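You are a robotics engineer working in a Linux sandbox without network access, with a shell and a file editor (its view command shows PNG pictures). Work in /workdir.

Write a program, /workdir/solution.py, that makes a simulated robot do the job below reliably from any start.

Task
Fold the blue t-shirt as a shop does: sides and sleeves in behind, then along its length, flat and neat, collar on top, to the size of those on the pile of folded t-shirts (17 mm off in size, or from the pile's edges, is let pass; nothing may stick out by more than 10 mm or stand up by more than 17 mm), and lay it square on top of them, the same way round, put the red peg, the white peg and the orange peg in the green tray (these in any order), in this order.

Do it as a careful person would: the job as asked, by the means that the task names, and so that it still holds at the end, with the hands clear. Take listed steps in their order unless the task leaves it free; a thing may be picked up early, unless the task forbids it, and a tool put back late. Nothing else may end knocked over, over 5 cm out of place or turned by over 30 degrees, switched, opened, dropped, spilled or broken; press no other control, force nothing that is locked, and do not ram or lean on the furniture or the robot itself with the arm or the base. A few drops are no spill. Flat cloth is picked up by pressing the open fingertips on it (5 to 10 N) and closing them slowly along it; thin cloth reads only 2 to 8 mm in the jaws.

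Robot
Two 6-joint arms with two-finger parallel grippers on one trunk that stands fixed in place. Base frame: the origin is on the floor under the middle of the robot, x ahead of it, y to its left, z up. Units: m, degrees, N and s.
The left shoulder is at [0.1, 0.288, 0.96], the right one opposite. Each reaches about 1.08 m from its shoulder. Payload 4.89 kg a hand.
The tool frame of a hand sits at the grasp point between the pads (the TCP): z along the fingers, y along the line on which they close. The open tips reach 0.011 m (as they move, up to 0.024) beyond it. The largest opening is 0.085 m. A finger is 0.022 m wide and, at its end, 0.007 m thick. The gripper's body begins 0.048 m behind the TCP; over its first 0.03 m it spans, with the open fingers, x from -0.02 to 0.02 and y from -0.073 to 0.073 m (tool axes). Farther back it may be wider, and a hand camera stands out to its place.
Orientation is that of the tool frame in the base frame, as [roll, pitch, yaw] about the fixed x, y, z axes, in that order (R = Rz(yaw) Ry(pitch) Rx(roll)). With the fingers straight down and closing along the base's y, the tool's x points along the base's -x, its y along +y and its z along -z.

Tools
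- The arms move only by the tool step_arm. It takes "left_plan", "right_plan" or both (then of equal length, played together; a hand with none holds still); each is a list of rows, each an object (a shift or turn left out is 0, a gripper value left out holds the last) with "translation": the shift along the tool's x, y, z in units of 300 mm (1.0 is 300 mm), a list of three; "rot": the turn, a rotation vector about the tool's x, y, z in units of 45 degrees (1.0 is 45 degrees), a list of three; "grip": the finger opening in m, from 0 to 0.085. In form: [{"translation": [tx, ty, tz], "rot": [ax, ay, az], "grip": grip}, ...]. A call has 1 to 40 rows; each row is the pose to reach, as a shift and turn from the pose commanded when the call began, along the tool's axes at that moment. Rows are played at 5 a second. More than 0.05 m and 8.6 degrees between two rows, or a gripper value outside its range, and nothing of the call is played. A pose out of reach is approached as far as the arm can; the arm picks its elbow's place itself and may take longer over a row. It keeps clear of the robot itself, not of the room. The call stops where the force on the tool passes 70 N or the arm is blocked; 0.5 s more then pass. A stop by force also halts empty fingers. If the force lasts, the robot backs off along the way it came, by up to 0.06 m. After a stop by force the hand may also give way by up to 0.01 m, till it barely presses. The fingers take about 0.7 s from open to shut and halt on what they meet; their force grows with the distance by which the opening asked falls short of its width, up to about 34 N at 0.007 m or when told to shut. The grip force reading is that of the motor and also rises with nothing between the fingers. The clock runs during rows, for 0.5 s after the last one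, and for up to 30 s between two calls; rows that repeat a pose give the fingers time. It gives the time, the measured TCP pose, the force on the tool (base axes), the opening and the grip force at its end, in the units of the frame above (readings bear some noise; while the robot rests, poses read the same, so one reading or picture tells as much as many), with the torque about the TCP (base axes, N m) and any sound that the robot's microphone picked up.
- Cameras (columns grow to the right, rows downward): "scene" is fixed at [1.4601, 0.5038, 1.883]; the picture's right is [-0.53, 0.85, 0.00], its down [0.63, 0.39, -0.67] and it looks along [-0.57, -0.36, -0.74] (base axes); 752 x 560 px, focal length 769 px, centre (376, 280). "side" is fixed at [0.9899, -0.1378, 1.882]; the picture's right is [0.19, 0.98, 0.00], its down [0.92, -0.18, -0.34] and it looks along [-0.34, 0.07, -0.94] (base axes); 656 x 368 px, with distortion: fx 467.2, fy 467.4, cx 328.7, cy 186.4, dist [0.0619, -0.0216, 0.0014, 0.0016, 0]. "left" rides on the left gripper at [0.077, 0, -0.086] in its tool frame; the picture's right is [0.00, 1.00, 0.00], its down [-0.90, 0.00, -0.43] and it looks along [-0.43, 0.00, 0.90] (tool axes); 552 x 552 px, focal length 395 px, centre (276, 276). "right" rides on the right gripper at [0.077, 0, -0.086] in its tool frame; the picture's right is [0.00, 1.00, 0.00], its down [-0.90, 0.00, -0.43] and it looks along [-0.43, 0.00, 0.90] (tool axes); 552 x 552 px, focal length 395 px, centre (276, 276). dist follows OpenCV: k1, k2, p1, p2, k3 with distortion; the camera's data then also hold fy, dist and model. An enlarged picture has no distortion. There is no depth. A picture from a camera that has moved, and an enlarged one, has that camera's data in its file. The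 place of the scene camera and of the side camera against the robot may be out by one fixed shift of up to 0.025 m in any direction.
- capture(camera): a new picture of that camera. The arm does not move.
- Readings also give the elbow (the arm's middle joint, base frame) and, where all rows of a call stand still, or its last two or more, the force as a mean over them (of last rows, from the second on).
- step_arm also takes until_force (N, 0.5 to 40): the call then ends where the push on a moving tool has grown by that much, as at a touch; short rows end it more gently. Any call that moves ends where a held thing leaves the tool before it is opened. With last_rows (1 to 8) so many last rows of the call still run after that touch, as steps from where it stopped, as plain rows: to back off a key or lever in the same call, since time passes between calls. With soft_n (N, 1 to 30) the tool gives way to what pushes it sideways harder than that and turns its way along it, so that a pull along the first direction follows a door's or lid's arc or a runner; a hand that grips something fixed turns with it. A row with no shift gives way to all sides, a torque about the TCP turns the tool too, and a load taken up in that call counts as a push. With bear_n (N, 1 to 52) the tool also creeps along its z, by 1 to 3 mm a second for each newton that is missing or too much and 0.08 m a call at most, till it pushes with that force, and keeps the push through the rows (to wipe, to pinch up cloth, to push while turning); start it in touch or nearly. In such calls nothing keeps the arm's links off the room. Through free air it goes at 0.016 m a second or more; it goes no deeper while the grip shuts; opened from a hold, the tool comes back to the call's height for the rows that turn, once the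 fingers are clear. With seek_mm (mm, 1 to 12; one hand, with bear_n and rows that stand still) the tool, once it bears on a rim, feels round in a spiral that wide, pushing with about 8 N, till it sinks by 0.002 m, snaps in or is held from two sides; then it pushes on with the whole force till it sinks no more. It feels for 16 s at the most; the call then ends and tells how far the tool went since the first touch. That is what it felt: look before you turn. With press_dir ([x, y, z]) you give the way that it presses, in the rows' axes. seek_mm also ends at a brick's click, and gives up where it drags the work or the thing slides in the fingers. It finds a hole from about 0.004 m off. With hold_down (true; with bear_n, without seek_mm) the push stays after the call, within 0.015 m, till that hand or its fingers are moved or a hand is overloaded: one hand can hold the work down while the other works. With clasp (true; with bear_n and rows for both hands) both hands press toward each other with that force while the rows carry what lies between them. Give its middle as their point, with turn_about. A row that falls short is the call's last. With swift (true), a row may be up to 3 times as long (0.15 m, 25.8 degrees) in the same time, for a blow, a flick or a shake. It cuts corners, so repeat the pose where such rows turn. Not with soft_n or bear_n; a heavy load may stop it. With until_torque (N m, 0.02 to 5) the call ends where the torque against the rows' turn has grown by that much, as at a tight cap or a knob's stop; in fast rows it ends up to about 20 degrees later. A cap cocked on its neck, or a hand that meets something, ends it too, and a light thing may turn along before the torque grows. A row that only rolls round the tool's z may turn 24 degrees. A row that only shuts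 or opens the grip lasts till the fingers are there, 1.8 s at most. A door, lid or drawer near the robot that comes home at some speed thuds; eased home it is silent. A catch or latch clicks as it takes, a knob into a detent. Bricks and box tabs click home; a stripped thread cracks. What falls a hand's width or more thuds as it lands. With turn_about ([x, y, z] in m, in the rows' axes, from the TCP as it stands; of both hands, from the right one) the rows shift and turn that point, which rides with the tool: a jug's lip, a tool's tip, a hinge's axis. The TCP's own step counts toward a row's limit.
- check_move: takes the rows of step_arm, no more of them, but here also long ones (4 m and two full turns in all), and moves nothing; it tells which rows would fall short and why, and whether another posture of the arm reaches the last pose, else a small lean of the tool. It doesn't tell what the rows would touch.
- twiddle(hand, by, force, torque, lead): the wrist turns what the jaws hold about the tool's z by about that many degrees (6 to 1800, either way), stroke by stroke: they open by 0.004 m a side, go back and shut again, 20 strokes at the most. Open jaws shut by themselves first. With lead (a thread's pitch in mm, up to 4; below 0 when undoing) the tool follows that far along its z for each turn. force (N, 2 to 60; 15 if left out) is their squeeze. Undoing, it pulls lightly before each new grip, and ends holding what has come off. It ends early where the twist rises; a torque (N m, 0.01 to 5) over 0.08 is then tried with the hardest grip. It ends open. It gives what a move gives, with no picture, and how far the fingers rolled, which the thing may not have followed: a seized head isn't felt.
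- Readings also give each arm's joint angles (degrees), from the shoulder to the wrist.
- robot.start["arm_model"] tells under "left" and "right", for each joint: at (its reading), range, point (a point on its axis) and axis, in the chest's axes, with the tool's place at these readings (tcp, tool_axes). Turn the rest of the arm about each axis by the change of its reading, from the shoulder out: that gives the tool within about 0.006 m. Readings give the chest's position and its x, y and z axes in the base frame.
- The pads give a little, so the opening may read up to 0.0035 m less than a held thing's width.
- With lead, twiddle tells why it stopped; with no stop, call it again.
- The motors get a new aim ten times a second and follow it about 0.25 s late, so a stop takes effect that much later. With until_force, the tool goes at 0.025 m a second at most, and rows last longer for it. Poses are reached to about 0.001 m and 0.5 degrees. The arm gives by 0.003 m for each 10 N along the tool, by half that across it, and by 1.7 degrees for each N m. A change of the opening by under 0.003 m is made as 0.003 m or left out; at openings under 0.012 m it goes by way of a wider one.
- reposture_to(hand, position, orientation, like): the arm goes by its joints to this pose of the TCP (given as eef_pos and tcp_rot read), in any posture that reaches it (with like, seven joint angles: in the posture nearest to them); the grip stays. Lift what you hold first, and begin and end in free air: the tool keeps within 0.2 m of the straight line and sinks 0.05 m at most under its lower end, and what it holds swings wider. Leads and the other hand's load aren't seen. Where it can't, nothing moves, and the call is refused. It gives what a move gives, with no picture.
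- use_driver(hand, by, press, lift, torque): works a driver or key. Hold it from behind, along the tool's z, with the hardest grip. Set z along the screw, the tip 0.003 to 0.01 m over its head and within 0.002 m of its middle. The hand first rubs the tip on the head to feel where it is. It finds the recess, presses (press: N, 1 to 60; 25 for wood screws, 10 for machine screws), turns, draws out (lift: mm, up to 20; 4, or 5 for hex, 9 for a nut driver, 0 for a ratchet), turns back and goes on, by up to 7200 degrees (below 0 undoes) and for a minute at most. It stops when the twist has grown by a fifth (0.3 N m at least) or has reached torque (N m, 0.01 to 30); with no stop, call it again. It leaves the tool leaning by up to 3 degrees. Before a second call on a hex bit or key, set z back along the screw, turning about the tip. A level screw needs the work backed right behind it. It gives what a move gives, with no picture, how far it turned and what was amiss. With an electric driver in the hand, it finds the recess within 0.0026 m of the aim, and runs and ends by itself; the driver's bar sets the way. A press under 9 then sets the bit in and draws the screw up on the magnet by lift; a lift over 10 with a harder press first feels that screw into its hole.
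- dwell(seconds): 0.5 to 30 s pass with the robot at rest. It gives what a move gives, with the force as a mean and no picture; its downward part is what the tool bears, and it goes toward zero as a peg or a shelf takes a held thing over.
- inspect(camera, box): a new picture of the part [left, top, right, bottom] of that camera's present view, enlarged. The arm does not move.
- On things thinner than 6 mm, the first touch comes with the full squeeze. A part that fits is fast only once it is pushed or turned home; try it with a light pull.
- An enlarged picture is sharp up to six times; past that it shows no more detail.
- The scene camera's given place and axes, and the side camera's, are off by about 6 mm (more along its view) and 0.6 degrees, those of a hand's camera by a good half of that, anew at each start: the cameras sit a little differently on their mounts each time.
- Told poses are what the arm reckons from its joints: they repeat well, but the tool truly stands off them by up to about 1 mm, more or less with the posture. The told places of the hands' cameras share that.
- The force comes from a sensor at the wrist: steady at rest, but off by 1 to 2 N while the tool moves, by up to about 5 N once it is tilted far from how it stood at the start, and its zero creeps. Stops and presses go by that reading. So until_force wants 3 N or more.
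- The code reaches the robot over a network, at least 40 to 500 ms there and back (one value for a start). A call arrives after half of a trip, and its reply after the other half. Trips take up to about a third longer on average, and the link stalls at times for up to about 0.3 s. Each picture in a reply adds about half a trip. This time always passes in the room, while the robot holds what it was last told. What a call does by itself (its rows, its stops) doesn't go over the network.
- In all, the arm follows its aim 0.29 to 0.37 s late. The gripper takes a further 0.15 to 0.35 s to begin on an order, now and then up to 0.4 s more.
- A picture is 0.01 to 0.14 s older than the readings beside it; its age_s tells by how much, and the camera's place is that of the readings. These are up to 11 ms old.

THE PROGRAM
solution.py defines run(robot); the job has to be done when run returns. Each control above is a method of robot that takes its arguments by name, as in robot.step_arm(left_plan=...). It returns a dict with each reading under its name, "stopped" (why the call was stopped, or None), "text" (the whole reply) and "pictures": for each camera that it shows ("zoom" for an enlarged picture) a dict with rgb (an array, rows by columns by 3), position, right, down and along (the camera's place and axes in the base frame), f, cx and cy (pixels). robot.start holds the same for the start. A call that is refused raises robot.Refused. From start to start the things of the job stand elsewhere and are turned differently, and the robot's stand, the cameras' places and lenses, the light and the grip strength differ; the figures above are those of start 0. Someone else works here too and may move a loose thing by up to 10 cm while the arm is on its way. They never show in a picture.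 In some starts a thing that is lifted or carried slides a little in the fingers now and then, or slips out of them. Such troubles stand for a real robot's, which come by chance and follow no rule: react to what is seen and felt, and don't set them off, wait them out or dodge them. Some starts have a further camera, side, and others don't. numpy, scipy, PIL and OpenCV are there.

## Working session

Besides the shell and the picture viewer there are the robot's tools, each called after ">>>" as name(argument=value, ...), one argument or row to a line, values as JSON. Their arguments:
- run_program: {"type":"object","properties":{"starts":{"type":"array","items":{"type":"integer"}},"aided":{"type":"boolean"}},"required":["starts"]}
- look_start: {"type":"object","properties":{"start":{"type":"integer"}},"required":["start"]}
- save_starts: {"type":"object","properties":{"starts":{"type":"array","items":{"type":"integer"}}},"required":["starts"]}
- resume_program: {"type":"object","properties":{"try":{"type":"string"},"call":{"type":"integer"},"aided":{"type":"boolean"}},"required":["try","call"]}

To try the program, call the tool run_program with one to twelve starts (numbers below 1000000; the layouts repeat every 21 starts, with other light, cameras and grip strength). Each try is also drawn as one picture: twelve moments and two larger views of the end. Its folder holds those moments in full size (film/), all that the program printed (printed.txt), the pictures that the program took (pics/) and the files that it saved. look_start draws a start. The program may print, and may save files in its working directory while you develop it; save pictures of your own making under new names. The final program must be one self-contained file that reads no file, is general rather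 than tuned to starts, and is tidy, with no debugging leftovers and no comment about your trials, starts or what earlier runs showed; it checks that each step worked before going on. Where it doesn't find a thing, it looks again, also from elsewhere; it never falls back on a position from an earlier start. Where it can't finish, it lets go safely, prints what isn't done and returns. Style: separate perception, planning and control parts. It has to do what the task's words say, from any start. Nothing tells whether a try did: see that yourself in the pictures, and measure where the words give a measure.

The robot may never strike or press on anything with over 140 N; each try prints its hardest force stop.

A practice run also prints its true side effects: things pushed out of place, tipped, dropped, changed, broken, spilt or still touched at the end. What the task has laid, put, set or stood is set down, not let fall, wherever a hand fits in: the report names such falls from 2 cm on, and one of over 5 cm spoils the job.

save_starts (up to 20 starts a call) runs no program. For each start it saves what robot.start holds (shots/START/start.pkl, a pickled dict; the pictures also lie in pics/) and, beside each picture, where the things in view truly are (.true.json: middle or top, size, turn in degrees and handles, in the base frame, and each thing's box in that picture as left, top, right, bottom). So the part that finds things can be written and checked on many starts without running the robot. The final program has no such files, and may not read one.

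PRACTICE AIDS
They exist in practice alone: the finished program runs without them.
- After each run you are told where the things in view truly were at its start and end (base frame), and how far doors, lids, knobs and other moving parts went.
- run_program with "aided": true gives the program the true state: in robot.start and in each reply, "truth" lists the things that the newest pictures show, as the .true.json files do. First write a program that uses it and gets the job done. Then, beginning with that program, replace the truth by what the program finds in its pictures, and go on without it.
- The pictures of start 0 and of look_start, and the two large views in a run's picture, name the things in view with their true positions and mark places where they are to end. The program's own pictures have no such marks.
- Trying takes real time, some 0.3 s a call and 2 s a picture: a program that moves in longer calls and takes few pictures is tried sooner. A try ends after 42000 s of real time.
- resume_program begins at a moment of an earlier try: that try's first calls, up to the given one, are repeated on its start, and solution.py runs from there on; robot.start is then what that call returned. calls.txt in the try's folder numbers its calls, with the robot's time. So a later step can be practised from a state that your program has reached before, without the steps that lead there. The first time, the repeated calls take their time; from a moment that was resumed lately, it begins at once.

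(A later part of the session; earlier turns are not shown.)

```bash
cd /workdir; cat src/e_table.py src/g_run.py; cat dev/z_dev.py dev/x9.py dev/res.py
```

```text
# ---------------------------------------------------------------------------
# The job: the table and its rigid things
# ---------------------------------------------------------------------------

PEG_PLACES = {"red": 0.025, "white": -0.025, "orange": 0.0}
USUAL_TABLE_HEIGHT = 0.74


class Table:
    """What stands on the table, and the moves that shift it."""

    def __init__(self, arms):
        self.arms, self.z = arms, USUAL_TABLE_HEIGHT
        self.pile = self.pile_home = self.basket_home = None
        self.topped = False
        pictures = self.scan(0.72)
        arms.gains = {hand: white_balance(pictures[hand]) for hand in HANDS}
        views = self.balanced(pictures)
        plan = self.overview(views)
        self.top = find_table(plan)
        self.edge = self.top.low()[0]
        self.lane = self.edge + 0.07
        allowed = self.top.gap(plan.xy) < 0
        self.basket = self.locate("basket", find_patch(plan, is_blue(plan.rgb) & allowed), find_basket, BASKET_HEIGHT)
        self.pile = self.locate("pile", find_patch(plan, colour_mask(plan, "red") & allowed), find_pile, PILE_HEIGHT)
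        self.tray = self.search(views, find_tray, TRAY_HEIGHT) or self.locate("tray", None, find_tray, TRAY_HEIGHT)
        pegs = {colour: self.search(views, self.peg_finder(colour), PEG_HEIGHT) for colour in PEG_PLACES}
        self.pegs = {colour: peg for colour, peg in pegs.items() if peg}
        self.feel_top()

    def standing(self, but=None):
        """The things on the table with their heights."""
        things = [(self.tray, TRAY_HEIGHT), (self.pile, PILE_HEIGHT + 0.04 * self.topped), (self.basket, BASKET_HEIGHT)]
        return [thing for thing in things + [(peg, PEG_HEIGHT) for peg in self.pegs.values()] if thing[0] is not but]

    def things(self, but=None):
        return [box for box, _ in self.standing(but)]

    def send(self, goals, grip=None):
        """Sends the named hands to their goals over the table; an idle hand makes room."""
        idle = {hand: rest_pose(hand) for hand in HANDS if not self.arms.holds(hand)}
        if idle or goals:
            self.arms.travel(idle | goals, self.z + 0.16, grip)

    # Looking

    def scan(self, x):
        pictures = {hand: [] for hand in HANDS}
        hands = [hand for hand in HANDS if not self.arms.holds(hand)]
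        for y in (0.4, 0.0, -0.4) if len(hands) == 2 else (0.0,):
            self.arms.travel({hand: pose([x, y + 0.4 * SIDE[hand]], 1.2, 0, (-10, 0)) for hand in hands}, 1.0,
                             dict.fromkeys(hands, OPEN))
            for hand in hands:
                self.arms.robot.tag = 'scan'  #dev
                pictures[hand].append(self.arms.picture(hand))
        return pictures

    def balanced(self, pictures):
        return [View(picture, self.arms.gains[hand]) for hand in HANDS for picture in pictures[hand]]

    def overview(self, views):
        return Plan(views, (0.93, 0), self.z, np.array([0.5, 1.3]), 0.003)

    def search(self, views, finder, height):
        """The best find in any of the views."""
        z = self.z + height - 0.004
        plans = [Plan([view], view.on_plane(view.centre, z), z, 0.45) for view in views]
        return min((finder(plan, self.top.gap(plan.xy) < 0) for plan in plans), key=lambda found: found[1])[0]

    def view(self, hand, xy, z, distance, yaw=0):
        self.send({hand: look_pose(hand, [*xy, z], distance, yaw)}, {hand: OPEN})
        return self.arms.look(hand)

    def locate(self, name, xy, finder, height, distance=0.42, hand=None):
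        """Finds a thing where it is expected, from farther off and from other sides, or anywhere on the table."""
        z = self.z + height - 0.004
        for row in (None, 0.66, 0.84):
            if row:
                box = self.search(self.balanced(self.scan(row)), finder, height)
                xy = box and box.origin
            for farther, yaw, half in () if xy is None else ((0, 0, 0.26), (0.12, 50, 0.36), (0.12, -50, 0.36)):
                self.arms.robot.tag = 'the_' + name.replace(' ', '_')  #dev
                view = self.view(hand if hand and not row else self.free_hand(xy), xy, z, distance + farther, yaw)
                plan = Plan([view], xy, z, half, 0.0015)
                box = finder(plan, self.top.gap(plan.xy) < 0)[0]
                if box:
                    log('   found', name, box.origin, round(box.angle, 1))  #dev
                    return box
        raise Trouble(f"the {name} was not found")

    def free_hand(self, xy):
        hand = nearer_hand(xy)
        return OTHER[hand] if self.arms.holds(hand) else hand

    def peg_finder(self, colour):
        return lambda plan, allowed: find_peg(plan, allowed & (self.pile.gap(plan.xy) > 0), colour)

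    def see_peg(self, colour, hand=None):
        xy = self.pegs[colour].origin if colour in self.pegs else None
        self.pegs[colour] = self.locate(f"{colour} peg", xy, self.peg_finder(colour), PEG_HEIGHT, 0.28, hand)
        return self.pegs[colour]

    def see_tray(self):
        self.tray = self.locate("tray", self.tray.origin, find_tray, TRAY_HEIGHT, 0.28)
        return self.tray

    def see_pile(self):
        def finder(plan, allowed):
            if self.topped:
                return find_stack(plan, allowed, self.pile.angle)
            return find_pile(plan, allowed, angles_near(self.pile.angle, 60))

        self.pile = self.locate("pile", self.pile.origin, finder, PILE_HEIGHT + 0.014 * self.topped, 0.36)
        return self.pile

    def see_basket(self):
        self.basket = self.locate("basket", self.basket.origin, find_basket, BASKET_HEIGHT, hand="left")
        return self.basket

    def free_spot(self):
        """A place that both hands reach and that is clear of everything."""
        spots = np.array([[self.edge + x, y] for x in (0.08, 0.14) for y in np.arange(-0.24, 0.25, 0.03)])
        room = np.min([box.gap(spots) for box in self.things()] + [0.04 - self.top.gap(spots)], axis=0)
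        return spots[np.argmax(np.minimum(room, 0.11) - 0.05 * np.abs(spots[:, 1]))]

    def feel_top(self):
        start = tips_at(self.free_spot(), self.z + 0.04, 0, opening=0.04)
        hand = nearer_hand(start)
        self.send({hand: start}, {hand: 0.04})
        self.z += 0.04 + self.arms.feel_height(hand, 0.08) - start[2]
        log('table z', self.z, hand)  #dev

    # Pegs

    def park_pegs(self, zone, side):
        """Takes the pegs out of a stretch of the table, beginning on that side."""
        for colour in sorted(self.pegs, key=lambda colour: -side * self.pegs[colour].origin[1]):
            peg = self.pegs[colour]
            if peg.high()[1] > zone[0] - 0.02 and peg.low()[1] < zone[1] + 0.02:
                spot = parking_spot(peg, self.lane, zone, self.things(but=peg), self.tray, self.top)
                with contextlib.suppress(*FAILURES):
                    self.move_peg(colour, lambda: spot, lambda peg: norm(peg.origin - spot.origin) < 0.025)

    def put_in_tray(self, colour):
        def place():
            tray = self.see_tray()
            return Box(tray.place([PEG_PLACES[colour] * np.sign(tray.across[0]), 0]), tray.angle, PEG_SIZE)

        def inside(peg):
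            return self.tray.gap(peg.place([[0, 0.04], [0, -0.04]])).max() < -0.004

        self.move_peg(colour, place, inside, 0.004)

    def move_peg(self, colour, place, arrived, floor=0.0):
        """Takes a peg to a place, by way of a spot that both hands reach if need be."""
        if colour not in self.pegs:
            self.see_peg(colour)
        blocked = False
        for _ in range(14):
            goal, peg = place(), self.pegs[colour]
            hand = next((hand for hand in ("right", "left") if grasp_poses(hand, [peg, goal], self.z, 0.04)),
                        nearer_hand(peg.origin))
            peg = self.see_peg(colour, hand)
            if arrived(peg):
                return
            shift = crowding(peg, self.standing(but=peg))
            blocked = shift != 0 and not blocked
            if blocked:
                self.slide_peg(hand, colour, shift)
                continue
            direct = grasp_poses(hand, [peg, goal], self.z + 0.003, 0.04)
            poses = direct or grasp_poses(hand, [peg, peg.moved(self.free_spot(), 0)], self.z + 0.003, 0.04)
            if poses:
                self.carry_peg(hand, colour, poses[0], shifted(poses[1], z=floor if direct else 0))
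        raise Trouble(f"the {colour} peg could not be moved")

    def slide_peg(self, hand, colour, shift):
        """Slides a peg sideways under the open fingertips."""
        peg, away = self.pegs[colour], outward(hand, self.pegs[colour].origin)
        yaw, aside = away + wrap(peg.angle + 90 - away, 180), 0.004 * np.sign(shift)
        log('   slide peg', colour, shift)  #dev
        self.slide(hand, [tips_at(peg.place([across, 0]), self.z + PEG_HEIGHT, yaw, opening=0.04)
                          for across in (aside, aside + shift)], 0.04, 4)
        self.pegs[colour] = peg.moved(peg.place([shift, 0]))

    def carry_peg(self, hand, colour, start, goal):
        """Carries a peg low over the table and sets it down."""
        arms, peg = self.arms, self.pegs[colour]
        self.send({hand: shifted(start, z=0.045)}, {hand: 0.04})
        if not arms.lower({hand: start}):
            arms.lift([hand], 0.003)
        arms.grip({hand: 0.012})
        if arms.holds(hand):
            arms.move({hand: low_way(arms.q[hand], goal, self.lane, self.standing(but=peg))}, STEADY)
        if arms.holds(hand):
            arms.lower({hand: at_height(arms.q[hand], goal[2] - 0.002)}, 4)
        self.pegs[colour] = peg.moved(arms.q[hand][:2], arms.q[hand][3])
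        arms.grip({hand: 0.025})
        arms.lift([hand], 0.05)

    # Pile and basket

    def slide(self, hand, poses, opening, force):
        """Presses the open fingertips on a flat thing and takes it along through the poses."""
        self.send({hand: shifted(poses[0], z=0.04)}, {hand: opening})
        if not self.arms.lower({hand: shifted(poses[0], z=-0.02)}, 3):
            sunk = self.arms.q[hand][2] - poses[0][2] - force * ARM_GIVE
            self.arms.move({hand: [shifted(q, z=sunk) for q in [poses[0]] + poses]}, (0.015, 5), bear_n=force)
        self.arms.lift([hand], 0.05)

    def drag(self, boxes, height, force):
        first = nearer_hand((boxes[0].origin + boxes[-1].origin) / 2)
        for hand in (first, OTHER[first]):
            poses = drag_poses(hand, boxes, self.z + height)
            if poses:
                return self.slide(hand, poses, OPEN, force)
        raise Trouble("a thing lies out of reach")

    def move_pile(self, goal):
        """Drags the bare pile to its goal, round the tray."""
        lane = self.tray.high()[0] + 0.165
        for _ in range(4):
            pile = self.see_pile()
            self.pile_home = self.pile_home or pile
            if norm(pile.origin - goal.origin) < 0.015 and abs(wrap(pile.angle - goal.angle)) < 6:
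                return
            route = [pile, goal]
            if min(clearance(box, [self.tray]) for box in blended(route)) < 0.01 or abs(wrap(pile.angle - goal.angle)) > 40:
                route[1:1] = [pile.moved([max(pile.origin[0], lane), pile.origin[1]]), goal.moved([lane, goal.origin[1]])]
            self.drag(route, PILE_HEIGHT, 15)
            self.pile = goal
        raise Trouble("the pile could not be moved")

    def return_pile(self):
        """Pushes the pile back by its sides, so that what lies on it is not touched."""
        arms, home, z = self.arms, self.pile_home, self.z + 0.002
        for slack in np.linspace(0.028, 0.042, 10) if home else ():
            pile = self.see_pile()
            if norm(pile.origin - home.origin) < slack and abs(wrap(pile.angle - home.angle)) < 650 * slack:
                self.pile_home = None
                return
            obstacles = self.things(but=pile)
            way, route = plan_push(pile, home, slack - 0.004, obstacles, self.top, z) or (None, None)
            log('   push', way, route and (route[-1].origin, route[-1].angle))  #dev
            if way:
                hand, before = way[0], push_pose(pile, way, obstacles, z, PUSH_LEAD)
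                self.send({hand: at_height(before, self.z + 0.1)}, {hand: OPEN})
                if arms.lower({hand: before}):
                    arms.move({hand: [push_pose(box, way, obstacles, z) for box in route]}, SLOW, gentle=True)
                    arms.move({hand: shifted(arms.q[hand], -0.012 * unit(route[-1].angle + way[1]))}, SLOW)
                    self.pile = route[-1]
                arms.lift([hand], 0.08)
        if self.pile_home:
            raise Trouble("the pile could not be pushed back")

    def move_basket(self, goal):
        """Slides the empty basket by its left wall."""
        arms, hand = self.arms, "left"
        for _ in range(4):
            basket = self.see_basket()
            self.basket_home = self.basket_home or basket
            if norm(basket.origin - goal.origin) < 0.02 and abs(basket.angle - goal.angle) < 12:
                return
            poses = rim_poses(hand, [basket, goal], self.z + BASKET_HEIGHT - 0.025)
            if not poses:
                break
            self.send({hand: shifted(poses[0], z=0.05)}, {hand: 0.05})
            if arms.lower({hand: poses[0]}):
                arms.grip({hand: 0})
                arms.move({hand: poses}, SLOW)
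                arms.grip({hand: 0.04})
                self.basket = goal
            arms.lift([hand], 0.06)
        raise Trouble("the basket could not be moved")

    def return_basket(self):
        if self.basket_home:
            self.move_basket(self.basket_home)


def run(robot):
    arms = Arms(robot)
    arms = spied(robot)  #dev
    try:
        table = Table(arms)
    except FAILURES as trouble:
        print(f"Nothing is done: {trouble}.")
        return
    shirt = Folding(table)
    steps = [("folding the t-shirt onto the pile", shirt.fold), ("putting the pile back", table.return_pile),
             ("putting the basket back", table.return_basket)]
    steps += [(f"putting the {colour} peg in the tray", lambda colour=colour: table.put_in_tray(colour))
              for colour in PEG_PLACES]
    for name, step in steps:
        for action in (step, shirt.put_down):
            try:
                action()
            except FAILURES as trouble:
                print(f"Not done: {name}; {trouble}.")
                log('NOT DONE', name, trouble)  #dev


import time, json
np.set_printoptions(precision=3,suppress=True,linewidth=200)
_log=None
def log(*a):
    global _log
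    if _log is None: _log=open('log.txt','w')
    print(*a,file=_log,flush=True)
class Spy:
    """logs calls and saves pictures (development only)"""
    def __init__(s,r):
        s.r=r; s.start=r.start; s.n=0; s.t0=time.time(); s.clock=r.start['clock']; s.Refused=r.Refused; s.tag='v'
        s.truth={t['name']:t for t in r.start.get('truth',[])}
    def step_arm(s,**kw):
        t=time.time(); r=s.r.step_arm(**kw); s.n+=1
        txt=''
        for h in HANDS:
            if h+'_plan' in kw:
                n=len(kw[h+'_plan']); M=Rotation.from_euler("xyz",r[h+"_tcp_rot"],degrees=True).as_matrix(); q=pose_from_axes(r[h+'_eef_pos']+PAD_END*M[:,2],M,0)
                if norm(q[:3]-rest_pose(h)[:3])>0.01: txt+=f" | {h[0]} {q[:3]} {np.round(q[3:]).astype(int)} F{np.round(r[h+'_wrist_force'],1)} w{r[h+'_gripper_width']}"
        log(f"#{s.n} t{r['clock']:.0f}+{r['clock']-s.clock:.1f} {n}r R{time.time()-s.t0:.0f}{txt} {(r['stopped'] or '')[:110]} {r.get('sound') or ''}")
        s.clock=r['clock']; return r
    def capture(s,camera):
        r=s.r.capture(camera=camera); s.n+=1
        s.truth.update({t['name']:t for t in r.get('truth',[])})
        t={t['name']:t for t in r.get('truth',[])}.get('blue t-shirt'); p=r['pictures'][camera]
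        log(f'#{s.n} PIC',camera,s.tag,*(('own',t['own_corners'],'neck',t['neck'],'top',t['top_z']) if t and s.tag[:3] not in ('the','sca') else ()))
        name=f'v{s.n:03d}_{s.tag}'
        cv2.imwrite(name+'.png',p['rgb'][...,::-1])
        json.dump({k:np.asarray(v).tolist() for k,v in p.items() if k!='rgb'}|{'truth':t,'all':r.get('truth'),'gains':np.asarray(s.arms.gains.get(camera,1.0)).tolist()},open(name+'.json','w'))
        return r
    def __getattr__(s,k): return getattr(s.r,k)
def snap(a,tag,cam='scene'):
    a.robot.tag=tag; a.robot.capture(cam)
def spied(robot):
    s=Spy(robot); s.arms=Arms(s); return s.arms
def true(a,*names):
    log('   TRUE',*[(n,a.robot.truth[n]['centre'],a.robot.truth[n]['yaw']) for n in names if n in a.robot.truth])

_stack = Folding.check_stack
def check_stack(s):
    s.table.send({}); zoom(s.arms, 'on', s.table.pile.origin, z=0.8)
    try: _stack(s)
    finally: oblique(s, 'obl', s.table.pile.origin, 0.8, 'right')
Folding.check_stack = check_stack


class DevTable(Table):
    def __init__(s, arms, pile=None):
        s.arms, s.z, s.edge, s.topped, s.lane = arms, 0.7402, 0.58, False, 0.65
        arms.gains = {'right': np.array([1.054, 1, 0.890]), 'left': np.array([1.058, 1, 0.830])}
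        s.top = Box([0.93, -0.3025], 90, [0.7, 1.325])
        s.tray = Box([0.68, -0.69], -90, TRAY_SIZE)
        s.pile_home = Box([0.919, -0.686], 151, PILE_SIZE); s.pile = pile or s.pile_home
        s.basket = Box([1.121, 0.239], 0, BASKET_SIZE); s.basket_home = Box([0.907, 0.124], -4, BASKET_SIZE)
        s.pegs = {c: Box([0.652, y], 0, PEG_SIZE) for c, y in (('red', -0.492), ('white', -0.442), ('orange', -0.391))}

SC = {'position': None}
def zoom(a, tag, xy, half=0.2, cam='scene', z=0.77):
    s = a.robot
    if cam not in SC:
        SC[cam] = s.r.capture(camera=cam)['pictures'][cam]; s.n += 1
    p = SC[cam]; loc = np.array([p['right'], p['down'], p['along']]) @ (np.r_[xy[:2], z] - p['position'])
    c = np.array([p['cx'], p['cy']]) + p['f'] * loc[:2] / loc[2]; r = p['f'] * half / loc[2]
    H, W = p['rgb'].shape[:2]
    box = [int(max(c[0] - r, 0)), int(max(c[1] - 0.8 * r, 0)), int(min(c[0] + r, W - 1)), int(min(c[1] + 0.8 * r, H - 1))]
    rep = s.r.inspect(camera=cam, box=box); s.n += 1
    t = {t['name']: t for t in rep.get('truth', [])}.get('blue t-shirt')
    log(f'#{s.n} ZOOM', tag, t and {k: t[k] for k in t if k != 'name'}); log('   PILE', [(x['centre'], x['yaw']) for x in rep.get('truth', []) if x['name'].startswith('folded')])
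    im = rep['pictures']['zoom']['rgb']
    cv2.imwrite(f'z{s.n:03d}_{tag}.png', (255 * (im[..., ::-1] / 255.) ** 0.7).astype(np.uint8))

def oblique(sh, tag, xy, z, hand, turn=0, dist=0.3, lean=50):
    a = sh.arms; away = outward(hand, xy) + turn
    q = pose((0, 0), 0, away, lean * unit(away))
    pitch = np.radians(90 - lean - 25.5 + 14)
    q[:3] = np.r_[xy[:2], z] - np.r_[dist * np.cos(pitch) * unit(away), -dist * np.sin(pitch)] - axes(q) @ CAMERA_PLACE
    q[2] = max(q[2], sh.z + 0.1)
    sh.table.send({hand: q}, {hand: OPEN}); a.robot.tag = tag; a.look(hand)

def begin(robot, pile=None):
    a = spied(robot); t = DevTable(a, pile); sh = Folding(t)
    return a, t, sh

def stereo(sh, tag, xy, z, hand='right'):
    a = sh.arms
    q = look_pose(hand, [*xy, z], 0.3, 0)
    for dy in (-0.05, 0.05):
        sh.table.send({hand: shifted(q, [0, dy])}, {hand: OPEN}); a.robot.tag = tag; a.look(hand)

def pat(sh, hand, p, closing, z, force=8, opening=0.04):
    a, t = sh.arms, sh.table
    q = pinch_pose(hand, p, z, closing, outward(hand, p), opening)
    t.send({hand: shifted(q, z=0.05)}, {hand: opening})
    a.lower({hand: shifted(q, z=-0.01)}, force); a.lift([hand], 0.05)
```

```bash
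cd /workdir; cat src/f_shirt.py
```

```text
# ---------------------------------------------------------------------------
# The job: the t-shirt
# ---------------------------------------------------------------------------

STRIP_SIZE, PACKET_SIZE = (0.183, 0.433), (0.183, 0.229)
FIRST_FOLD = 0.095
CUFF_HOLD, CUFF_SHORT = np.array([-0.03, 0.022]), np.array([0.03, -0.018])
CORNER_HOLD, CORNER_SHORT = np.array([-0.012, -0.022]), np.array([0.032, 0.0])
COLLAR_HOLD, COLLAR_GOAL = 0.042, 0.398
PULL = ((-0.22, 0.075, 10), (-0.145, 0.11, 15), (-0.078, 0.09, 20), (-0.04, 0.065, 25), (0.0, 0.03, 30))
ROUNDS = 32


class Handling:
    """The moves that take hold of the t-shirt, carry it and let it go."""

    def __init__(self, table):
        self.table, self.arms = table, table.arms
        self.z, self.edge = table.z, table.edge
        self.xy = table.basket.origin

    def holders(self):
        return [hand for hand in HANDS if self.arms.holds(hand)]

    def see(self, height=0.004, distance=0.58, hand=None):
        """The t-shirt where it was last, or wherever it is on the table."""
        table = self.table
        for attempt in range(4):
            view = table.view(hand or nearer_hand(self.xy), self.xy, self.z + height, distance)
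            plan = Plan([view], self.xy, self.z + height, 0.75 * distance, 0.002 if distance > 0.45 else 0.0015)
            cloth = Cloth(plan, table.top.gap(plan.xy) < 0.03)
            if plan.area(cloth.mask) > 0.008:
                if cloth.whole or attempt:
                    return cloth
                self.xy, distance = cloth.points.mean(0), max(distance, 0.5)
            else:
                plan = table.overview(table.balanced(table.scan(0.66 + 0.06 * attempt)))
                found = find_patch(plan, is_blue(plan.rgb) & (table.top.gap(plan.xy) < 0))
                self.xy, hand = self.xy if found is None else found, None
        raise Trouble("the t-shirt was not found")

    def press(self, poses):
        """Sets the open fingertips on the cloth with a light force."""
        arms = self.arms
        free = {hand: arms.force(hand)[2] for hand in poses}
        steps = dict.fromkeys(poses, 0.005 * arms.lower({hand: shifted(q, z=0.004) for hand, q in poses.items()}, 12))
        for _ in range(8):
            arms.play({hand: [shifted(arms.q[hand], z=-step)] for hand, step in steps.items()})
            pressed = {hand: arms.force(hand)[2] - free[hand] for hand in poses}
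            steps = {hand: 0.003 if force < 1.2 else (7 - force) * ARM_GIVE
                     for hand, force in pressed.items() if not 4.5 < force < 11}
            if not steps:
                break

    def pinch(self, poses, opening=0.04, thickness=0.0):
        """Pinches the cloth up; a hand that gets none, or less than that thickness, tries a wider bite."""
        arms, pending = self.arms, poses
        self.table.send({hand: shifted(q, z=0.06) for hand, q in poses.items()}, dict.fromkeys(poses, opening))
        for wider, least in ((0.01, thickness), (0.02, thickness), (0.0, 0.0)):
            self.press(pending)
            arms.grip(dict.fromkeys(pending, 0))
            pending = {hand: q for hand, q in pending.items() if not arms.holds(hand) or arms.opening(hand) < least}
            if not pending:
                return
            log('   thin pinch', {hand: arms.opening(hand) for hand in pending})  #dev
            arms.lift(pending, 0.008, dict.fromkeys(pending, opening + wider))
            arms.lift(pending, 0.012)
        arms.grip(dict.fromkeys(poses, opening))
        arms.lift(poses, 0.05)
        raise Trouble("the t-shirt was not pinched")

    def carry(self, ways, pace=QUICK, rest=0):
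        """Moves hands that hold the cloth."""
        arrived = self.arms.move(ways, pace, gentle=True, rest=rest)
        if not all(self.arms.holds(hand) for hand in ways):
            raise Trouble("the t-shirt slipped out of the fingers")
        if not arrived:
            raise Trouble(f"a move with the t-shirt was stopped: {self.arms.reply['stopped']}")

    def let_go(self, hands):
        """Opens the hands and draws them back and up."""
        arms = self.arms
        arms.play({hand: [shifted(arms.q[hand], z=0.004)] * 3 for hand in hands}, dict.fromkeys(hands, 0.028))
        arms.move({hand: shifted(arms.q[hand], -0.05 * axes(arms.q[hand])[:2, 2], 0.03) for hand in hands}, STEADY)

    def smooth_off(self, onward, height, length=0.06, opening=0.025):
        """Lets go and strokes the freed edge flat, with the fingertips at that height."""
        arms = self.arms
        arms.play({hand: [shifted(arms.q[hand], z=0.003)] * 3 for hand in HANDS}, dict.fromkeys(HANDS, opening))
        ways = {}
        for hand in HANDS:
            q = arms.q[hand]
            lean = q[4:] - 0.7 * onward * (q[4:] @ onward)
            ways[hand] = [tips_at(q[:2] + way * onward, self.z + z, q[3], lean, opening)
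                          for way, z in ((0.025, height), (length, height), (length + 0.01, height + 0.03))]
        arms.move(ways, SLOW)

    def put_down(self, y=None):
        """Lays down on the table whatever part of the t-shirt is held."""
        holders = sorted(self.holders(), key=lambda hand: self.arms.q[hand][2])
        if len(holders) == 2:
            self.let_go([holders.pop(0)])
        self.table.send({})
        for hand in holders:
            y, height = self.table.free_spot()[1] if y is None else y, min(self.arms.q[hand][2], self.z + 0.3)
            self.arms.move({hand: [hang_pose(hand, [self.edge + 0.3, y, height]),
                                   hang_pose(hand, [self.edge + 0.14, y, self.z + 0.06])]}, STEADY)
            self.let_go([hand])
            self.xy = np.array([self.edge + 0.2, y])


class Spreading(Handling):
    """The moves that bring the t-shirt to lie open along the table's near edge."""

    def __init__(self, table):
        super().__init__(table)
        self.wing = 1 if table.top.high()[1] > 0.47 else -1
        self.rounds, self.setbacks, self.bearings = ROUNDS, 0, itertools.cycle((20, -20, 50, -50))

    def on_table(self, y, half):
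        return np.clip(y, self.table.tray.high()[1] + half, self.table.top.high()[1] - half)

    def sheet_y(self, collar_side):
        """Where the open t-shirt is laid, so that both hands reach both of its ends."""
        return self.on_table(0.09 * self.wing - 0.02 * collar_side, 0.285)

    def diagonal_y(self, collar_side):
        return self.on_table(0.06 * collar_side, 0.29)

    def make_room(self):
        table = self.table
        table.park_pegs((min(self.diagonal_y(-1) - 0.28, self.sheet_y(1) - 0.27),
                         max(self.diagonal_y(1) + 0.28, self.sheet_y(-1) + 0.27)), self.wing)
        excess = table.pile.high()[1] - (self.sheet_y(1) - 0.25)
        if excess > 0:
            table.move_pile(table.pile.moved([max(table.pile.origin[0], table.tray.high()[0] + 0.17),
                                              table.pile.origin[1] - excess - 0.02]))

    def basket_in_way(self):
        basket = self.table.basket
        return basket.low()[1] < self.diagonal_y(1) + 0.25 and basket.origin[0] < self.edge + 0.45

    def clear_basket(self):
        table = self.table
        y = table.basket.origin[1]
        y = min(y + 0.15, max(y, 0.35), table.top.high()[1] - 0.11)
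        table.move_basket(table.basket.moved([min(self.edge + 0.565, 1.185), y], 0))

    def spread(self):
        """Takes the t-shirt one step nearer to lying open and face up; gives it once it does."""
        if self.holders():
            return self.hang_out(self.holders()[0], 0)
        self.arms.robot.tag = 'state'  #dev
        cloth = self.see()
        if self.table.basket.gap(cloth.points.mean(0)) < 0.03:
            self.take_from_basket()
        elif self.basket_in_way():
            self.clear_basket()
        elif self.setbacks < 2 and (holds := cloth.far_side()):
            if cloth.is_open() and cloth.shows_print():
                return cloth
            self.lay_by_side(cloth, holds, 0.33, 0.39)
        else:
            holder = self.take_tip(cloth)
            self.hang_out(holder, SIDE[holder])
        return None

    def take_from_basket(self):
        """Lifts the t-shirt out and passes it to the right hand by its lowest tip, which is a corner of the hem."""
        arms, hand = self.arms, "left"
        for depth in (0.057, 0.04, 0.025):
            self.arms.robot.tag = 'basket'  #dev
            middle = self.see(0.05, 0.42, hand).points.mean(0)
            grasp = within_reach(hand, hang_pose(hand, np.r_[middle, self.z + depth], 22))
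            self.table.send({hand: shifted(grasp, z=0.07)}, {hand: 0.04})
            arms.lower({hand: grasp})
            arms.grip({hand: 0})
            arms.lift([hand], 0.1)
            if arms.holds(hand):
                break
        self.carry({hand: hang_pose(hand, np.r_[middle - [0.04, 0], self.z + 0.48])})
        self.catch_lowest(hand, 0.38)
        self.carry(swing(arms.q[hand][:3], arms.q["right"][:3], hand, [self.edge + 0.17, -0.02, self.z + 0.5], 120))
        self.let_go([hand])
        self.hang_out("right", 1)

    def take_tip(self, cloth):
        """Lifts the t-shirt by the farthest tip that a hand reaches; gives the hand."""
        first = next(self.bearings)
        for direction in (first, -first, 90, -90, 180):
            end, inward = cloth.tip(unit(direction))
            point = end + 0.016 * unit(inward)
            hand = nearer_hand(point)
            if norm(point - SHOULDER[hand][:2]) < 1.01 and self.table.basket.gap(point) > 0.05:
                self.pinch({hand: pinch_pose(hand, point, self.z, inward + 90, outward(hand, point), 0.04)})
                self.carry({hand: hang_pose(hand, np.r_[point - 0.05 * unit(direction), self.z + 0.3])})
                return hand
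        raise Trouble("no tip of the t-shirt is within reach")

    def hang_out(self, holder, collar_side):
        """Takes the lowest tip of the hanging t-shirt, too, and lays it down between the two hands."""
        self.table.send({})
        if self.basket_in_way() and holder == "right":
            y = min(self.table.basket.origin[1] - 0.4, -0.1)
            self.carry({holder: hang_pose(holder, [self.edge + 0.14, y, self.z + 0.63])})
            self.clear_basket()
            self.table.send({})
        self.catch_lowest(holder, 0.5)
        y = self.diagonal_y(collar_side)
        self.carry(swing(self.arms.q[holder][:3], self.arms.q[OTHER[holder]][:3], holder,
                         [self.edge + 0.22, y, self.z + 0.4], 90))
        half = self.stretch(0.16) - 0.004
        snap(self.arms, 'dhang')  #dev
        self.lay(y, half, 0.29, False)

    def catch_lowest(self, holder, length):
        """Lets the t-shirt hang from one hand and takes its lowest tip with the other."""
        arms, hand = self.arms, OTHER[holder]
        axis = np.array([self.edge + 0.14, np.clip(self.diagonal_y(0), -0.04, 0.06)])
        self.xy, top, aim = axis + [0.06, 0], self.z + 0.13 + length, np.r_[axis, self.z + 0.13]
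        unseen = misses = 0
        arms.robot.tag = 'hang'  #dev
        while unseen + 2 * misses < 10:
            self.carry({holder: hang_pose(holder, np.r_[axis, top])}, rest=3)
            views = []
            for turn in ((42, -5), (-10, 35), (55, 12))[unseen % 3]:
                arms.move({hand: side_look_pose(hand, aim, turn)}, grip={hand: OPEN}, rest=2)
                views.append(arms.look(hand))
            found = lowest_point(views)
            log('   lowest', found)  #dev
            if found is None or not 0.08 < found[0][2] - self.z < 0.21:
                unseen += 1
                top += aim[2] - found[0][2] if found else -0.08 * (unseen % 3 == 2)
                aim[:2] = (axis + found[0][:2]) / 2 if found else aim[:2]
                continue
            grasp = catch_pose(hand, *found, misses)
            before = shifted(grasp, -0.09 * unit(grasp[3]))
            if arms.move({hand: before}, grip={hand: 0.05 + 0.02 * (misses > 0)}) and arms.move({hand: grasp}, SLOW):
                arms.grip({hand: 0})
                if arms.holds(hand) and (arms.opening(hand) > 0.0019 or misses > 2):
                    return
            arms.grip({hand: 0.05})
            arms.move({hand: before}, STEADY)
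            misses += 1
        self.put_down()
        raise Trouble("the lowest tip of the t-shirt was not caught")

    def stretch(self, most):
        """Draws the hands apart till the cloth is taut; gives half their distance."""
        arms = self.arms
        arms.move({hand: shifted(arms.q[hand], [0, SIDE[hand] * most / 2]) for hand in HANDS}, CREEP, until_force=3)
        log('   span', norm(arms.q["left"][:3] - arms.q["right"][:3]))  #dev
        return norm(arms.q["left"][:3] - arms.q["right"][:3]) / 2

    def lay(self, y, half, drop, edgewise):
        """Lays the hanging sheet down towards the robot and lets go."""
        end = self.edge + (0.055 if edgewise else 0.065)
        leans = np.linspace(30, 38, 7) if edgewise else np.linspace(45, 20, 7)
        stations = [pair(end + z + 0.015, y, self.z + z, half, lean, edgewise)
                    for z, lean in zip(np.linspace(drop, 0.04, 6), leans)]
        self.xy = np.array([self.edge + 0.2, y])
        self.carry({hand: shifted(q, [0.005, 0], 0.03) for hand, q in stations[0].items()}, rest=2)
        self.carry(through(*stations, pair(end, y, self.z + 0.016, half, leans[-1], edgewise)), (0.06, 15))
        self.let_go(HANDS)

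    def lay_by_side(self, cloth, holds, span, drop):
        """Lifts the t-shirt by two places along its far side and lays it down on its other face."""
        y = self.sheet_y(cloth.collar_side())
        self.pinch({hand: pinch_pose(hand, point, self.z, cloth.frame.angle + 90, 70 * SIDE[hand], 0.04)
                    for hand, point in by_side(holds).items()})
        lifted = {hand: shifted(self.arms.q[hand], [-0.03, -SIDE[hand] * 0.005], 0.15) for hand in HANDS}
        self.carry(through(lifted, pair(self.edge + 0.2, y, self.z + drop + 0.06, span / 2, 30, True)))
        half = self.stretch(0.1) - 0.003
        snap(self.arms, 'sidehang')  #dev
        self.lay(y, half, drop, True)


class Folding(Spreading):
    """The folds, each of which gives the t-shirt as it then lies, and the move onto the pile."""

    def fold_first_side(self, cloth):
        """Lifts the face-up t-shirt by the far fold line and lays it face down, the flap on top."""
        corner, line = cloth.hem_corner(), cloth.middle_line() + FIRST_FOLD
        log('   line', line, corner)  #dev
        holds = cloth.frame.place([[line, 0.04], corner - [Cut.HEM[0] - line, 0.016]])
        self.lay_by_side(cloth, holds, corner[1] - 0.07, 0.33)
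        self.arms.robot.tag = 'one'  #dev
        cloth = self.see(distance=0.52)
        if cloth.fit(SPREAD) < 0.5 or not cloth.is_open() or cloth.shows_print():
            raise Trouble("the t-shirt did not land flat")
        near = cloth.side(-1, np.linspace(0.06, 0.38, 5))
        log('   near', near, 'corner', cloth.hem_corner())  #dev
        if np.abs(near + FIRST_FOLD).max() > 0.016:
            raise Trouble("the first side is not folded straight")
        return cloth

    def fold_second_side(self, cloth):
        """Turns the far side over by its cuff and its hem corner."""
        frame, downs = cloth.frame, np.linspace(0.06, 0.38, 5)
        near = np.polyfit(downs, cloth.side(-1, downs), 1)
        holds = [(cloth.hem_corner() + CORNER_HOLD, CORNER_SHORT),
                 (frame.local(cloth.tip(frame.across)[0]) + CUFF_HOLD, CUFF_SHORT)]
        log('   cuff', holds[1][0])  #dev
        poses, ways = {}, {}
        for hand, (point, short) in zip(HANDS, holds[::-cloth.collar_side()]):
            q = poses[hand] = pinch_pose(hand, frame.place(point), self.z, frame.angle + 90, 70 * SIDE[hand], 0.035)
            end = [2 * (np.polyval(near, point[1]) + STRIP_SIZE[0]) - point[0], point[1]] + short
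            yaw = 90 * SIDE[hand] + np.clip(wrap(2 * frame.angle - q[3] - 90, 180), -35, 35)
            ways[hand] = arc(q, frame.place(end), self.z + 0.02, yaw, 40 * frame.across)
        self.pinch(poses, 0.035)
        self.carry(ways, STEADY)
        self.smooth_off(-frame.across, 0.01)
        self.arms.robot.tag = 'strip'  #dev
        strip = Box(frame.place([0, Cut.HEM[1] / 2]), frame.angle, STRIP_SIZE)
        return self.see_folded(strip, 0.008, (0.014, 0.025), 0.013)

    def see_folded(self, box, height=0.014, slack=0.012, overhang=0.0095):
        """The folded t-shirt, which should lie about in that box; Trouble if it has another shape."""
        self.xy = box.origin
        cloth = self.see(height, 0.27 + 0.4 * box.size[1])
        cloth.fit_folded(box.angle)
        if (np.abs(cloth.frame.size - box.size) > slack).any() or cloth.overhang() > overhang:
            raise Trouble("the t-shirt is not folded neatly to size")
        return cloth

    def end_poses(self, cloth, down, height, opening, far):
        """A near and a far hand on the corners of one end of the folded t-shirt."""
        box = cloth.frame
        level = np.clip(down, 0.06 - box.size[1] / 2, box.size[1] / 2 - 0.02)
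        corners = box.place([[cloth.side(sign, [level])[0] - sign * 0.025, down] for sign in (1, -1)])
        inner, outer = sorted(corners, key=lambda point: point[0])
        q = pinch_pose(far, outer, self.z + height, box.angle, 0, opening)
        return {far: q, OTHER[far]: pinch_pose(OTHER[far], inner, self.z + height, box.angle, 0, opening,
                                               SPLAY + int(norm(q[4:])), 20)}

    def fold_length(self, cloth):
        """Brings the collar over to the hem, which leaves the front on top."""
        box, far = cloth.frame, "left" if self.wing > 0 else "right"
        poses = self.end_poses(cloth, COLLAR_HOLD - box.size[1] / 2, 0.001, 0.045, far)
        self.pinch(poses, 0.045, 0.0032)
        self.carry(in_line({hand: arc(q, q[:2] + (COLLAR_GOAL - COLLAR_HOLD) * box.down, self.z + 0.03, q[3],
                                      (hand != far) * SPLAY * unit(q[3]) - 35 * box.down)
                            for hand, q in poses.items()}, far), STEADY)
        self.smooth_off(box.down, 0.018)
        self.arms.robot.tag = 'front'  #dev
        return self.see_folded(Box(box.place([0, 0.095]), box.angle + 180, PACKET_SIZE))

    def hump(self, box, z):
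        """The highest place on the folded t-shirt, and by how much it stands up."""
        hand = nearer_hand(box.origin)
        q, views = look_pose(hand, [*box.origin, z + 0.02], 0.36, 0), []
        for aside in (-0.05, 0.05):
            self.table.send({hand: shifted(q, [-0.02, aside])}, {hand: OPEN})
            self.arms.robot.tag = 'st'  #dev
            views.append(self.arms.look(hand))
        places, heights = relief(views, Box(box.place([0, 0.006]), box.angle, box.size - [0.008, 0.035]), z)
        top = np.percentile(heights, 99.5)
        places = places[heights >= top]
        log('   relief', np.percentile(heights, [10, 50, 90, 99.5, 100]))  #dev
        return places[np.argmin(np.linalg.norm(places - np.median(places, 0), axis=1))], top - np.median(heights)

    def flatten(self, box, z, most):
        """Pats down what stands up by more than that; gives how far it then does."""
        place, rise = self.hump(box, z)
        for _ in range(4):
            if rise < most:
                break
            log('   pat', box.local(place))  #dev
            hand = nearer_hand(place)
            q = pinch_pose(hand, place, z + 0.006, 90, 0, 0.02)
            self.table.send({hand: shifted(q, z=0.05)}, {hand: 0.02})
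            self.arms.move({hand: q}, SLOW)
            self.arms.play({hand: [self.arms.q[hand]] * 8}, bear_n=10)
            self.arms.lift([hand], 0.05)
            place, rise = self.hump(box, z)
        return rise

    def beside_pile(self, cloth):
        """Brings the folded t-shirt and the pile end to end, the same way round, where both hands reach them."""
        table = self.table
        y = max(table.tray.high()[1] + 0.295, -0.05)
        goal = Box([self.edge + 0.13, y + PACKET_SIZE[1] / 2], 270, PACKET_SIZE)
        self.arms.robot.tag = 'packet'  #dev
        for _ in range(3):
            if norm(cloth.frame.origin - goal.origin) < 0.01 and abs(wrap(cloth.frame.angle - goal.angle)) < 4:
                break
            table.drag([cloth.frame, goal], 0.012, 4)
            cloth = self.see_folded(goal)
        box = goal.moved(cloth.frame.origin, cloth.frame.angle)
        self.flatten(cloth.frame, self.z, 0.0105)
        table.move_pile(table.pile.moved(box.place([0, box.size[1] / 2 + 0.148]), box.angle))
        self.arms.robot.tag = 'packet'  #dev
        return self.see_folded(box)

    def pull_onto_pile(self, cloth):
        """Takes the folded t-shirt by its fold and draws it onto the pile, lifted enough to leave that in place."""
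        box, pile = cloth.frame, self.table.pile
        far, end = nearer_hand(pile.place([0, -0.02])), box.size[1] / 2 - 0.0205
        poses = self.end_poses(cloth, box.size[1] / 2 - 0.012, 0.002, 0.05, far)
        stations = [{hand: pose(pile.place([box.local(q[:2])[0], end + down]), self.z + PILE_HEIGHT + z,
                                q[3] + wrap(pile.angle - box.angle), q[4:] - lean * pile.down)
                     for hand, q in poses.items()} for down, z, lean in PULL]
        self.pinch(poses, 0.05, 0.005)
        lifted = {hand: shifted(self.arms.q[hand], z=0.06) for hand in HANDS}
        self.table.topped = True
        self.carry(in_line(through(lifted, *stations), far), (0.03, 6))
        self.smooth_off(pile.down, PILE_HEIGHT + 0.02, 0.04)

    def check_stack(self):
        pile = self.table.pile
        if self.flatten(pile, self.z + PILE_HEIGHT, 0.014) > 0.017:
            raise Trouble("the t-shirt does not lie flat on the pile")
        self.arms.robot.tag = 'pile'  #dev
        cloth = self.see_folded(pile, PILE_HEIGHT + 0.014, 0.016, 0.01)
        off = np.abs(pile.local(cloth.frame.corners()) - pile.local(pile.corners())).max()
        log('   off', pile.local(cloth.frame.origin), wrap(cloth.frame.angle - pile.angle), off, cloth.uncovered())  #dev
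        if max(off, cloth.uncovered()) > 0.017:
            raise Trouble("the t-shirt does not lie square on the pile")

    def take_off_pile(self):
        """Lays the t-shirt down well to the left of the pile, unless it lies clear of that."""
        pile = self.table.pile
        y = pile.origin[1] + 0.33
        self.put_down(y)
        cloth = self.see(PILE_HEIGHT * self.table.topped)
        inner = cloth.plan.xy[cloth.plan.tidied(cloth.mask, cv2.MORPH_ERODE, 0.015)]
        gaps = pile.gap(inner)
        if gaps.min() < 0.03:
            on_top = gaps.min() < -0.04
            point = inner[np.argmin(gaps) if on_top else np.argmax(gaps)]
            hand = nearer_hand(point)
            self.pinch({hand: pinch_pose(hand, point, self.z + on_top * PILE_HEIGHT, 90, 0, 0.05)}, 0.05)
            self.carry({hand: hang_pose(hand, np.r_[point, self.z + 0.4])})
            self.put_down(y)
        self.table.topped = False

    def make_packet(self):
        """Spreads and folds the t-shirt, going back as far as needed where a step fails."""
        while self.rounds:
            self.rounds -= 1
            try:
                cloth = self.spread()
                if cloth:
                    return self.fold_length(self.fold_second_side(self.fold_first_side(cloth)))
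                self.setbacks = 0
            except FAILURES as trouble:
                log('TROUBLE', repr(trouble), [f.name for f in __import__('traceback').extract_tb(trouble.__traceback__)][1:])  #dev
                snap(self.arms, 'trouble')  #dev
                self.setbacks += 1
                if len(self.holders()) == 2:
                    self.put_down()
        raise Trouble("the t-shirt could not be folded")

    def fold(self):
        """Folds the t-shirt and lays it on the pile; begins anew, while there is time, if it does not lie well."""
        self.make_room()
        aside = self.table.pile
        while True:
            packet = self.make_packet()
            try:
                self.pull_onto_pile(self.beside_pile(packet))
                return self.check_stack()
            except FAILURES as trouble:
                log('TROUBLE', repr(trouble), [f.name for f in __import__('traceback').extract_tb(trouble.__traceback__)][1:])  #dev
                if self.rounds < ROUNDS // 3:
                    raise
            self.take_off_pile()
            self.table.move_pile(aside)
```

```bash
cd /workdir; ls runs | grep 029; for s in 70 78 79 81 83 65 71 74 69 73; do echo "== $s"; grep -nE "TROUBLE|NOT DONE|   folded|   off" runs/029_start$s/log.txt | grep -B1 -E "neatly|   off" | cut -c1-230; done
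```

```text
029_start63
029_start65
029_start67
029_start69
029_start70
029_start71
029_start73
029_start74
029_start78
029_start79
029_start81
029_start83
== 70
193:   folded [0.759 0.064] 267.3 [0.188 0.226] out 0.0095 sides [0.073 0.098 0.098 0.096 0.093 0.09  0.088] [-0.092 -0.094 -0.094 -0.094 -0.095 -0.096 -0.098]
194:TROUBLE Trouble('the t-shirt is not folded neatly to size') ['beside_pile', 'see_folded']
--
423:   folded [ 0.765 -0.205] 270.1 [0.185 0.232] out 0.0066 sides [0.093 0.096 0.096 0.093 0.089 0.088 0.083] [-0.099 -0.096 -0.093 -0.092 -0.091 -0.089 -0.089]
424:   off [-0.004  0.005] 0.6221246222992818 0.007704641573142795 0.0
== 78
236:   folded [0.717 0.062] 262.0 [0.207 0.228] out 0.0039 sides [0.103 0.104 0.103 0.103 0.103 0.103 0.105] [-0.096 -0.104 -0.105 -0.105 -0.104 -0.102 -0.1  ]
237:TROUBLE Trouble('the t-shirt is not folded neatly to size') ['fold_length', 'see_folded']
--
364:   folded [0.722 0.064] 268.2 [0.201 0.229] out 0.006 sides [0.096 0.099 0.101 0.103 0.102 0.103 0.104] [-0.088 -0.095 -0.099 -0.101 -0.1   -0.099 -0.098]
365:TROUBLE Trouble('the t-shirt is not folded neatly to size') ['fold_length', 'see_folded']
--
542:   folded [ 0.712 -0.201] 266.4 [0.186 0.232] out 0.0061 sides [0.091 0.099 0.097 0.095 0.093 0.094 0.091] [-0.094 -0.094 -0.092 -0.09  -0.09  -0.091 -0.092]
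543:   off [-0.     0.005] 0.1614619628105629 0.007083361935448201 0.0
== 79
230:   folded [ 0.719 -0.226] 90.9 [0.201 0.228] out 0.0032 sides [0.097 0.103 0.102 0.1   0.1   0.098 0.096] [-0.095 -0.101 -0.102 -0.102 -0.101 -0.095 -0.094]
231:TROUBLE Trouble('the t-shirt is not folded neatly to size') ['fold_length', 'see_folded']
--
521:   folded [ 0.709 -0.208] 264.9 [0.189 0.236] out 0.0047 sides [0.095 0.096 0.094 0.095 0.093 0.092 0.09 ] [-0.097 -0.099 -0.096 -0.094 -0.093 -0.094 -0.094]
522:   off [0.008 0.004] -1.0765792237792766 0.01062651610770686 0.0
== 81
262:   folded [ 0.699 -0.183] 264.1 [0.185 0.217] out 0.0103 sides [0.103 0.102 0.098 0.094 0.091 0.089 0.086] [-0.095 -0.094 -0.094 -0.09  -0.089 -0.089 -0.089]
265:TROUBLE Trouble('the t-shirt is not folded neatly to size') ['check_stack', 'check_stack', 'see_folded']
--
442:   folded [0.706 0.09 ] 267.1 [0.192 0.226] out 0.01 sides [0.077 0.105 0.104 0.1   0.096 0.092 0.088] [-0.096 -0.096 -0.096 -0.096 -0.096 -0.097 -0.095]
443:TROUBLE Trouble('the t-shirt is not folded neatly to size') ['beside_pile', 'see_folded']
== 83
760:   folded [ 0.724 -0.236] 91.5 [0.187 0.209] out 0.0142 sides [0.092 0.094 0.096 0.094 0.094 0.093 0.093] [-0.089 -0.093 -0.093 -0.093 -0.093 -0.093 -0.094]
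761:TROUBLE Trouble('the t-shirt is not folded neatly to size') ['fold_length', 'see_folded']
== 65
305:   folded [ 0.765 -0.209] 267.2 [0.179 0.22 ] out 0.005 sides [0.09  0.093 0.093 0.091 0.089 0.086 0.085] [-0.093 -0.092 -0.091 -0.088 -0.087 -0.088 -0.089]
306:   off [0.008 0.007] 0.9904092530732669 0.014813641011018591 0.0
== 71
383:   folded [ 0.729 -0.185] 271.6 [0.185 0.236] out 0.0045 sides [0.092 0.094 0.094 0.094 0.089 0.088 0.089] [-0.098 -0.096 -0.094 -0.092 -0.091 -0.092 -0.093]
384:   off [-0.005 -0.005] 1.763817161117231 0.010952602301317824 0.0
== 74
237:   folded [ 0.758 -0.014] 267.6 [0.192 0.223] out 0.0036 sides [0.096 0.098 0.097 0.096 0.096 0.095 0.095] [-0.097 -0.098 -0.098 -0.096 -0.095 -0.095 -0.094]
238:   off [ 0.002 -0.003] 1.348918351183329 0.008266857754758675 0.0
== 69
369:   folded [ 0.702 -0.194] 266.1 [0.185 0.228] out 0.0051 sides [0.097 0.097 0.094 0.091 0.09  0.092 0.093] [-0.092 -0.096 -0.095 -0.091 -0.089 -0.088 -0.089]
370:   off [ 0.002 -0.002] -1.619484004358867 0.007557678586811473 0.0
== 73
289:   folded [ 0.723 -0.172] 266.5 [0.19  0.222] out 0.0076 sides [0.092 0.104 0.102 0.099 0.096 0.093 0.089] [-0.097 -0.097 -0.096 -0.094 -0.091 -0.09  -0.094]
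290:   off [ 0.005 -0.001] 0.5298957649827116 0.006835260732038231 0.0
```

```bash
cd /workdir; ls runs/029_start{65,70,71,74,78,79,69,73,81}/z*_on.png runs/029_start{65,70,71,74,78,79,69,73,81}/v*_obl.png; cat dev/mont.py; python dev/mont.py tmp/a.png 3 520 $(ls runs/029_start{65,70,71,74,78,79,69,73,81}/z*_on.png); grep -h "ZOOM\|PILE" runs/029_start{65,70,71,74,78,79,69,73,81}/log.txt | cut -c1-600
```

```text
runs/029_start65/v257_obl.png
runs/029_start65/z249_on.png
runs/029_start69/v316_obl.png
runs/029_start69/z308_on.png
runs/029_start70/v351_obl.png
runs/029_start70/z327_on.png
runs/029_start71/v325_obl.png
runs/029_start71/z317_on.png
runs/029_start73/v242_obl.png
runs/029_start73/z234_on.png
runs/029_start74/v197_obl.png
runs/029_start74/z189_on.png
runs/029_start78/v454_obl.png
runs/029_start78/z446_on.png
runs/029_start79/v435_obl.png
runs/029_start79/z411_on.png
runs/029_start81/v219_obl.png
runs/029_start81/v222_obl.png
runs/029_start81/z211_on.png
#!/usr/bin/env python3
"""mont.py out cols size files..."""
import sys,cv2,numpy as np,os
out,cols,size=sys.argv[1],int(sys.argv[2]),int(sys.argv[3]); ims=[]
for f in sys.argv[4:]:
    im=cv2.imread(f)
    if im is None: continue
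    s=size/im.shape[1] if im.shape[1]>im.shape[0] else 0.8*size/im.shape[0]; im=cv2.resize(im,None,fx=s,fy=s,interpolation=cv2.INTER_AREA if s<1 else cv2.INTER_CUBIC)
    p=f.split('/'); lab=(p[-3][-10:]+' ' if len(p)>2 and p[-2] in('pics','film') else p[-2][-10:]+' ' if len(p)>1 else '')+p[-1][:-4]
    cv2.putText(im,lab,(3,14),0,0.45,(0,0,0),3);cv2.putText(im,lab,(3,14),0,0.45,(0,255,255),1)
    ims.append(im)
H=max(i.shape[0] for i in ims);W=max(i.shape[1] for i in ims)
ims=[cv2.copyMakeBorder(i,0,H-i.shape[0],0,W-i.shape[1],0) for i in ims]
while len(ims)%cols: ims.append(np.zeros_like(ims[0]))
cv2.imwrite(out,np.vstack([np.hstack(ims[r:r+cols]) for r in range(0,len(ims),cols)]))
#249 ZOOM on None
   PILE []
#327 ZOOM on None
   PILE []
#317 ZOOM on None
   PILE []
#189 ZOOM on None
   PILE []
#446 ZOOM on None
   PILE []
#411 ZOOM on None
   PILE []
#308 ZOOM on None
   PILE []
#234 ZOOM on None
   PILE []
#211 ZOOM on None
   PILE []
```

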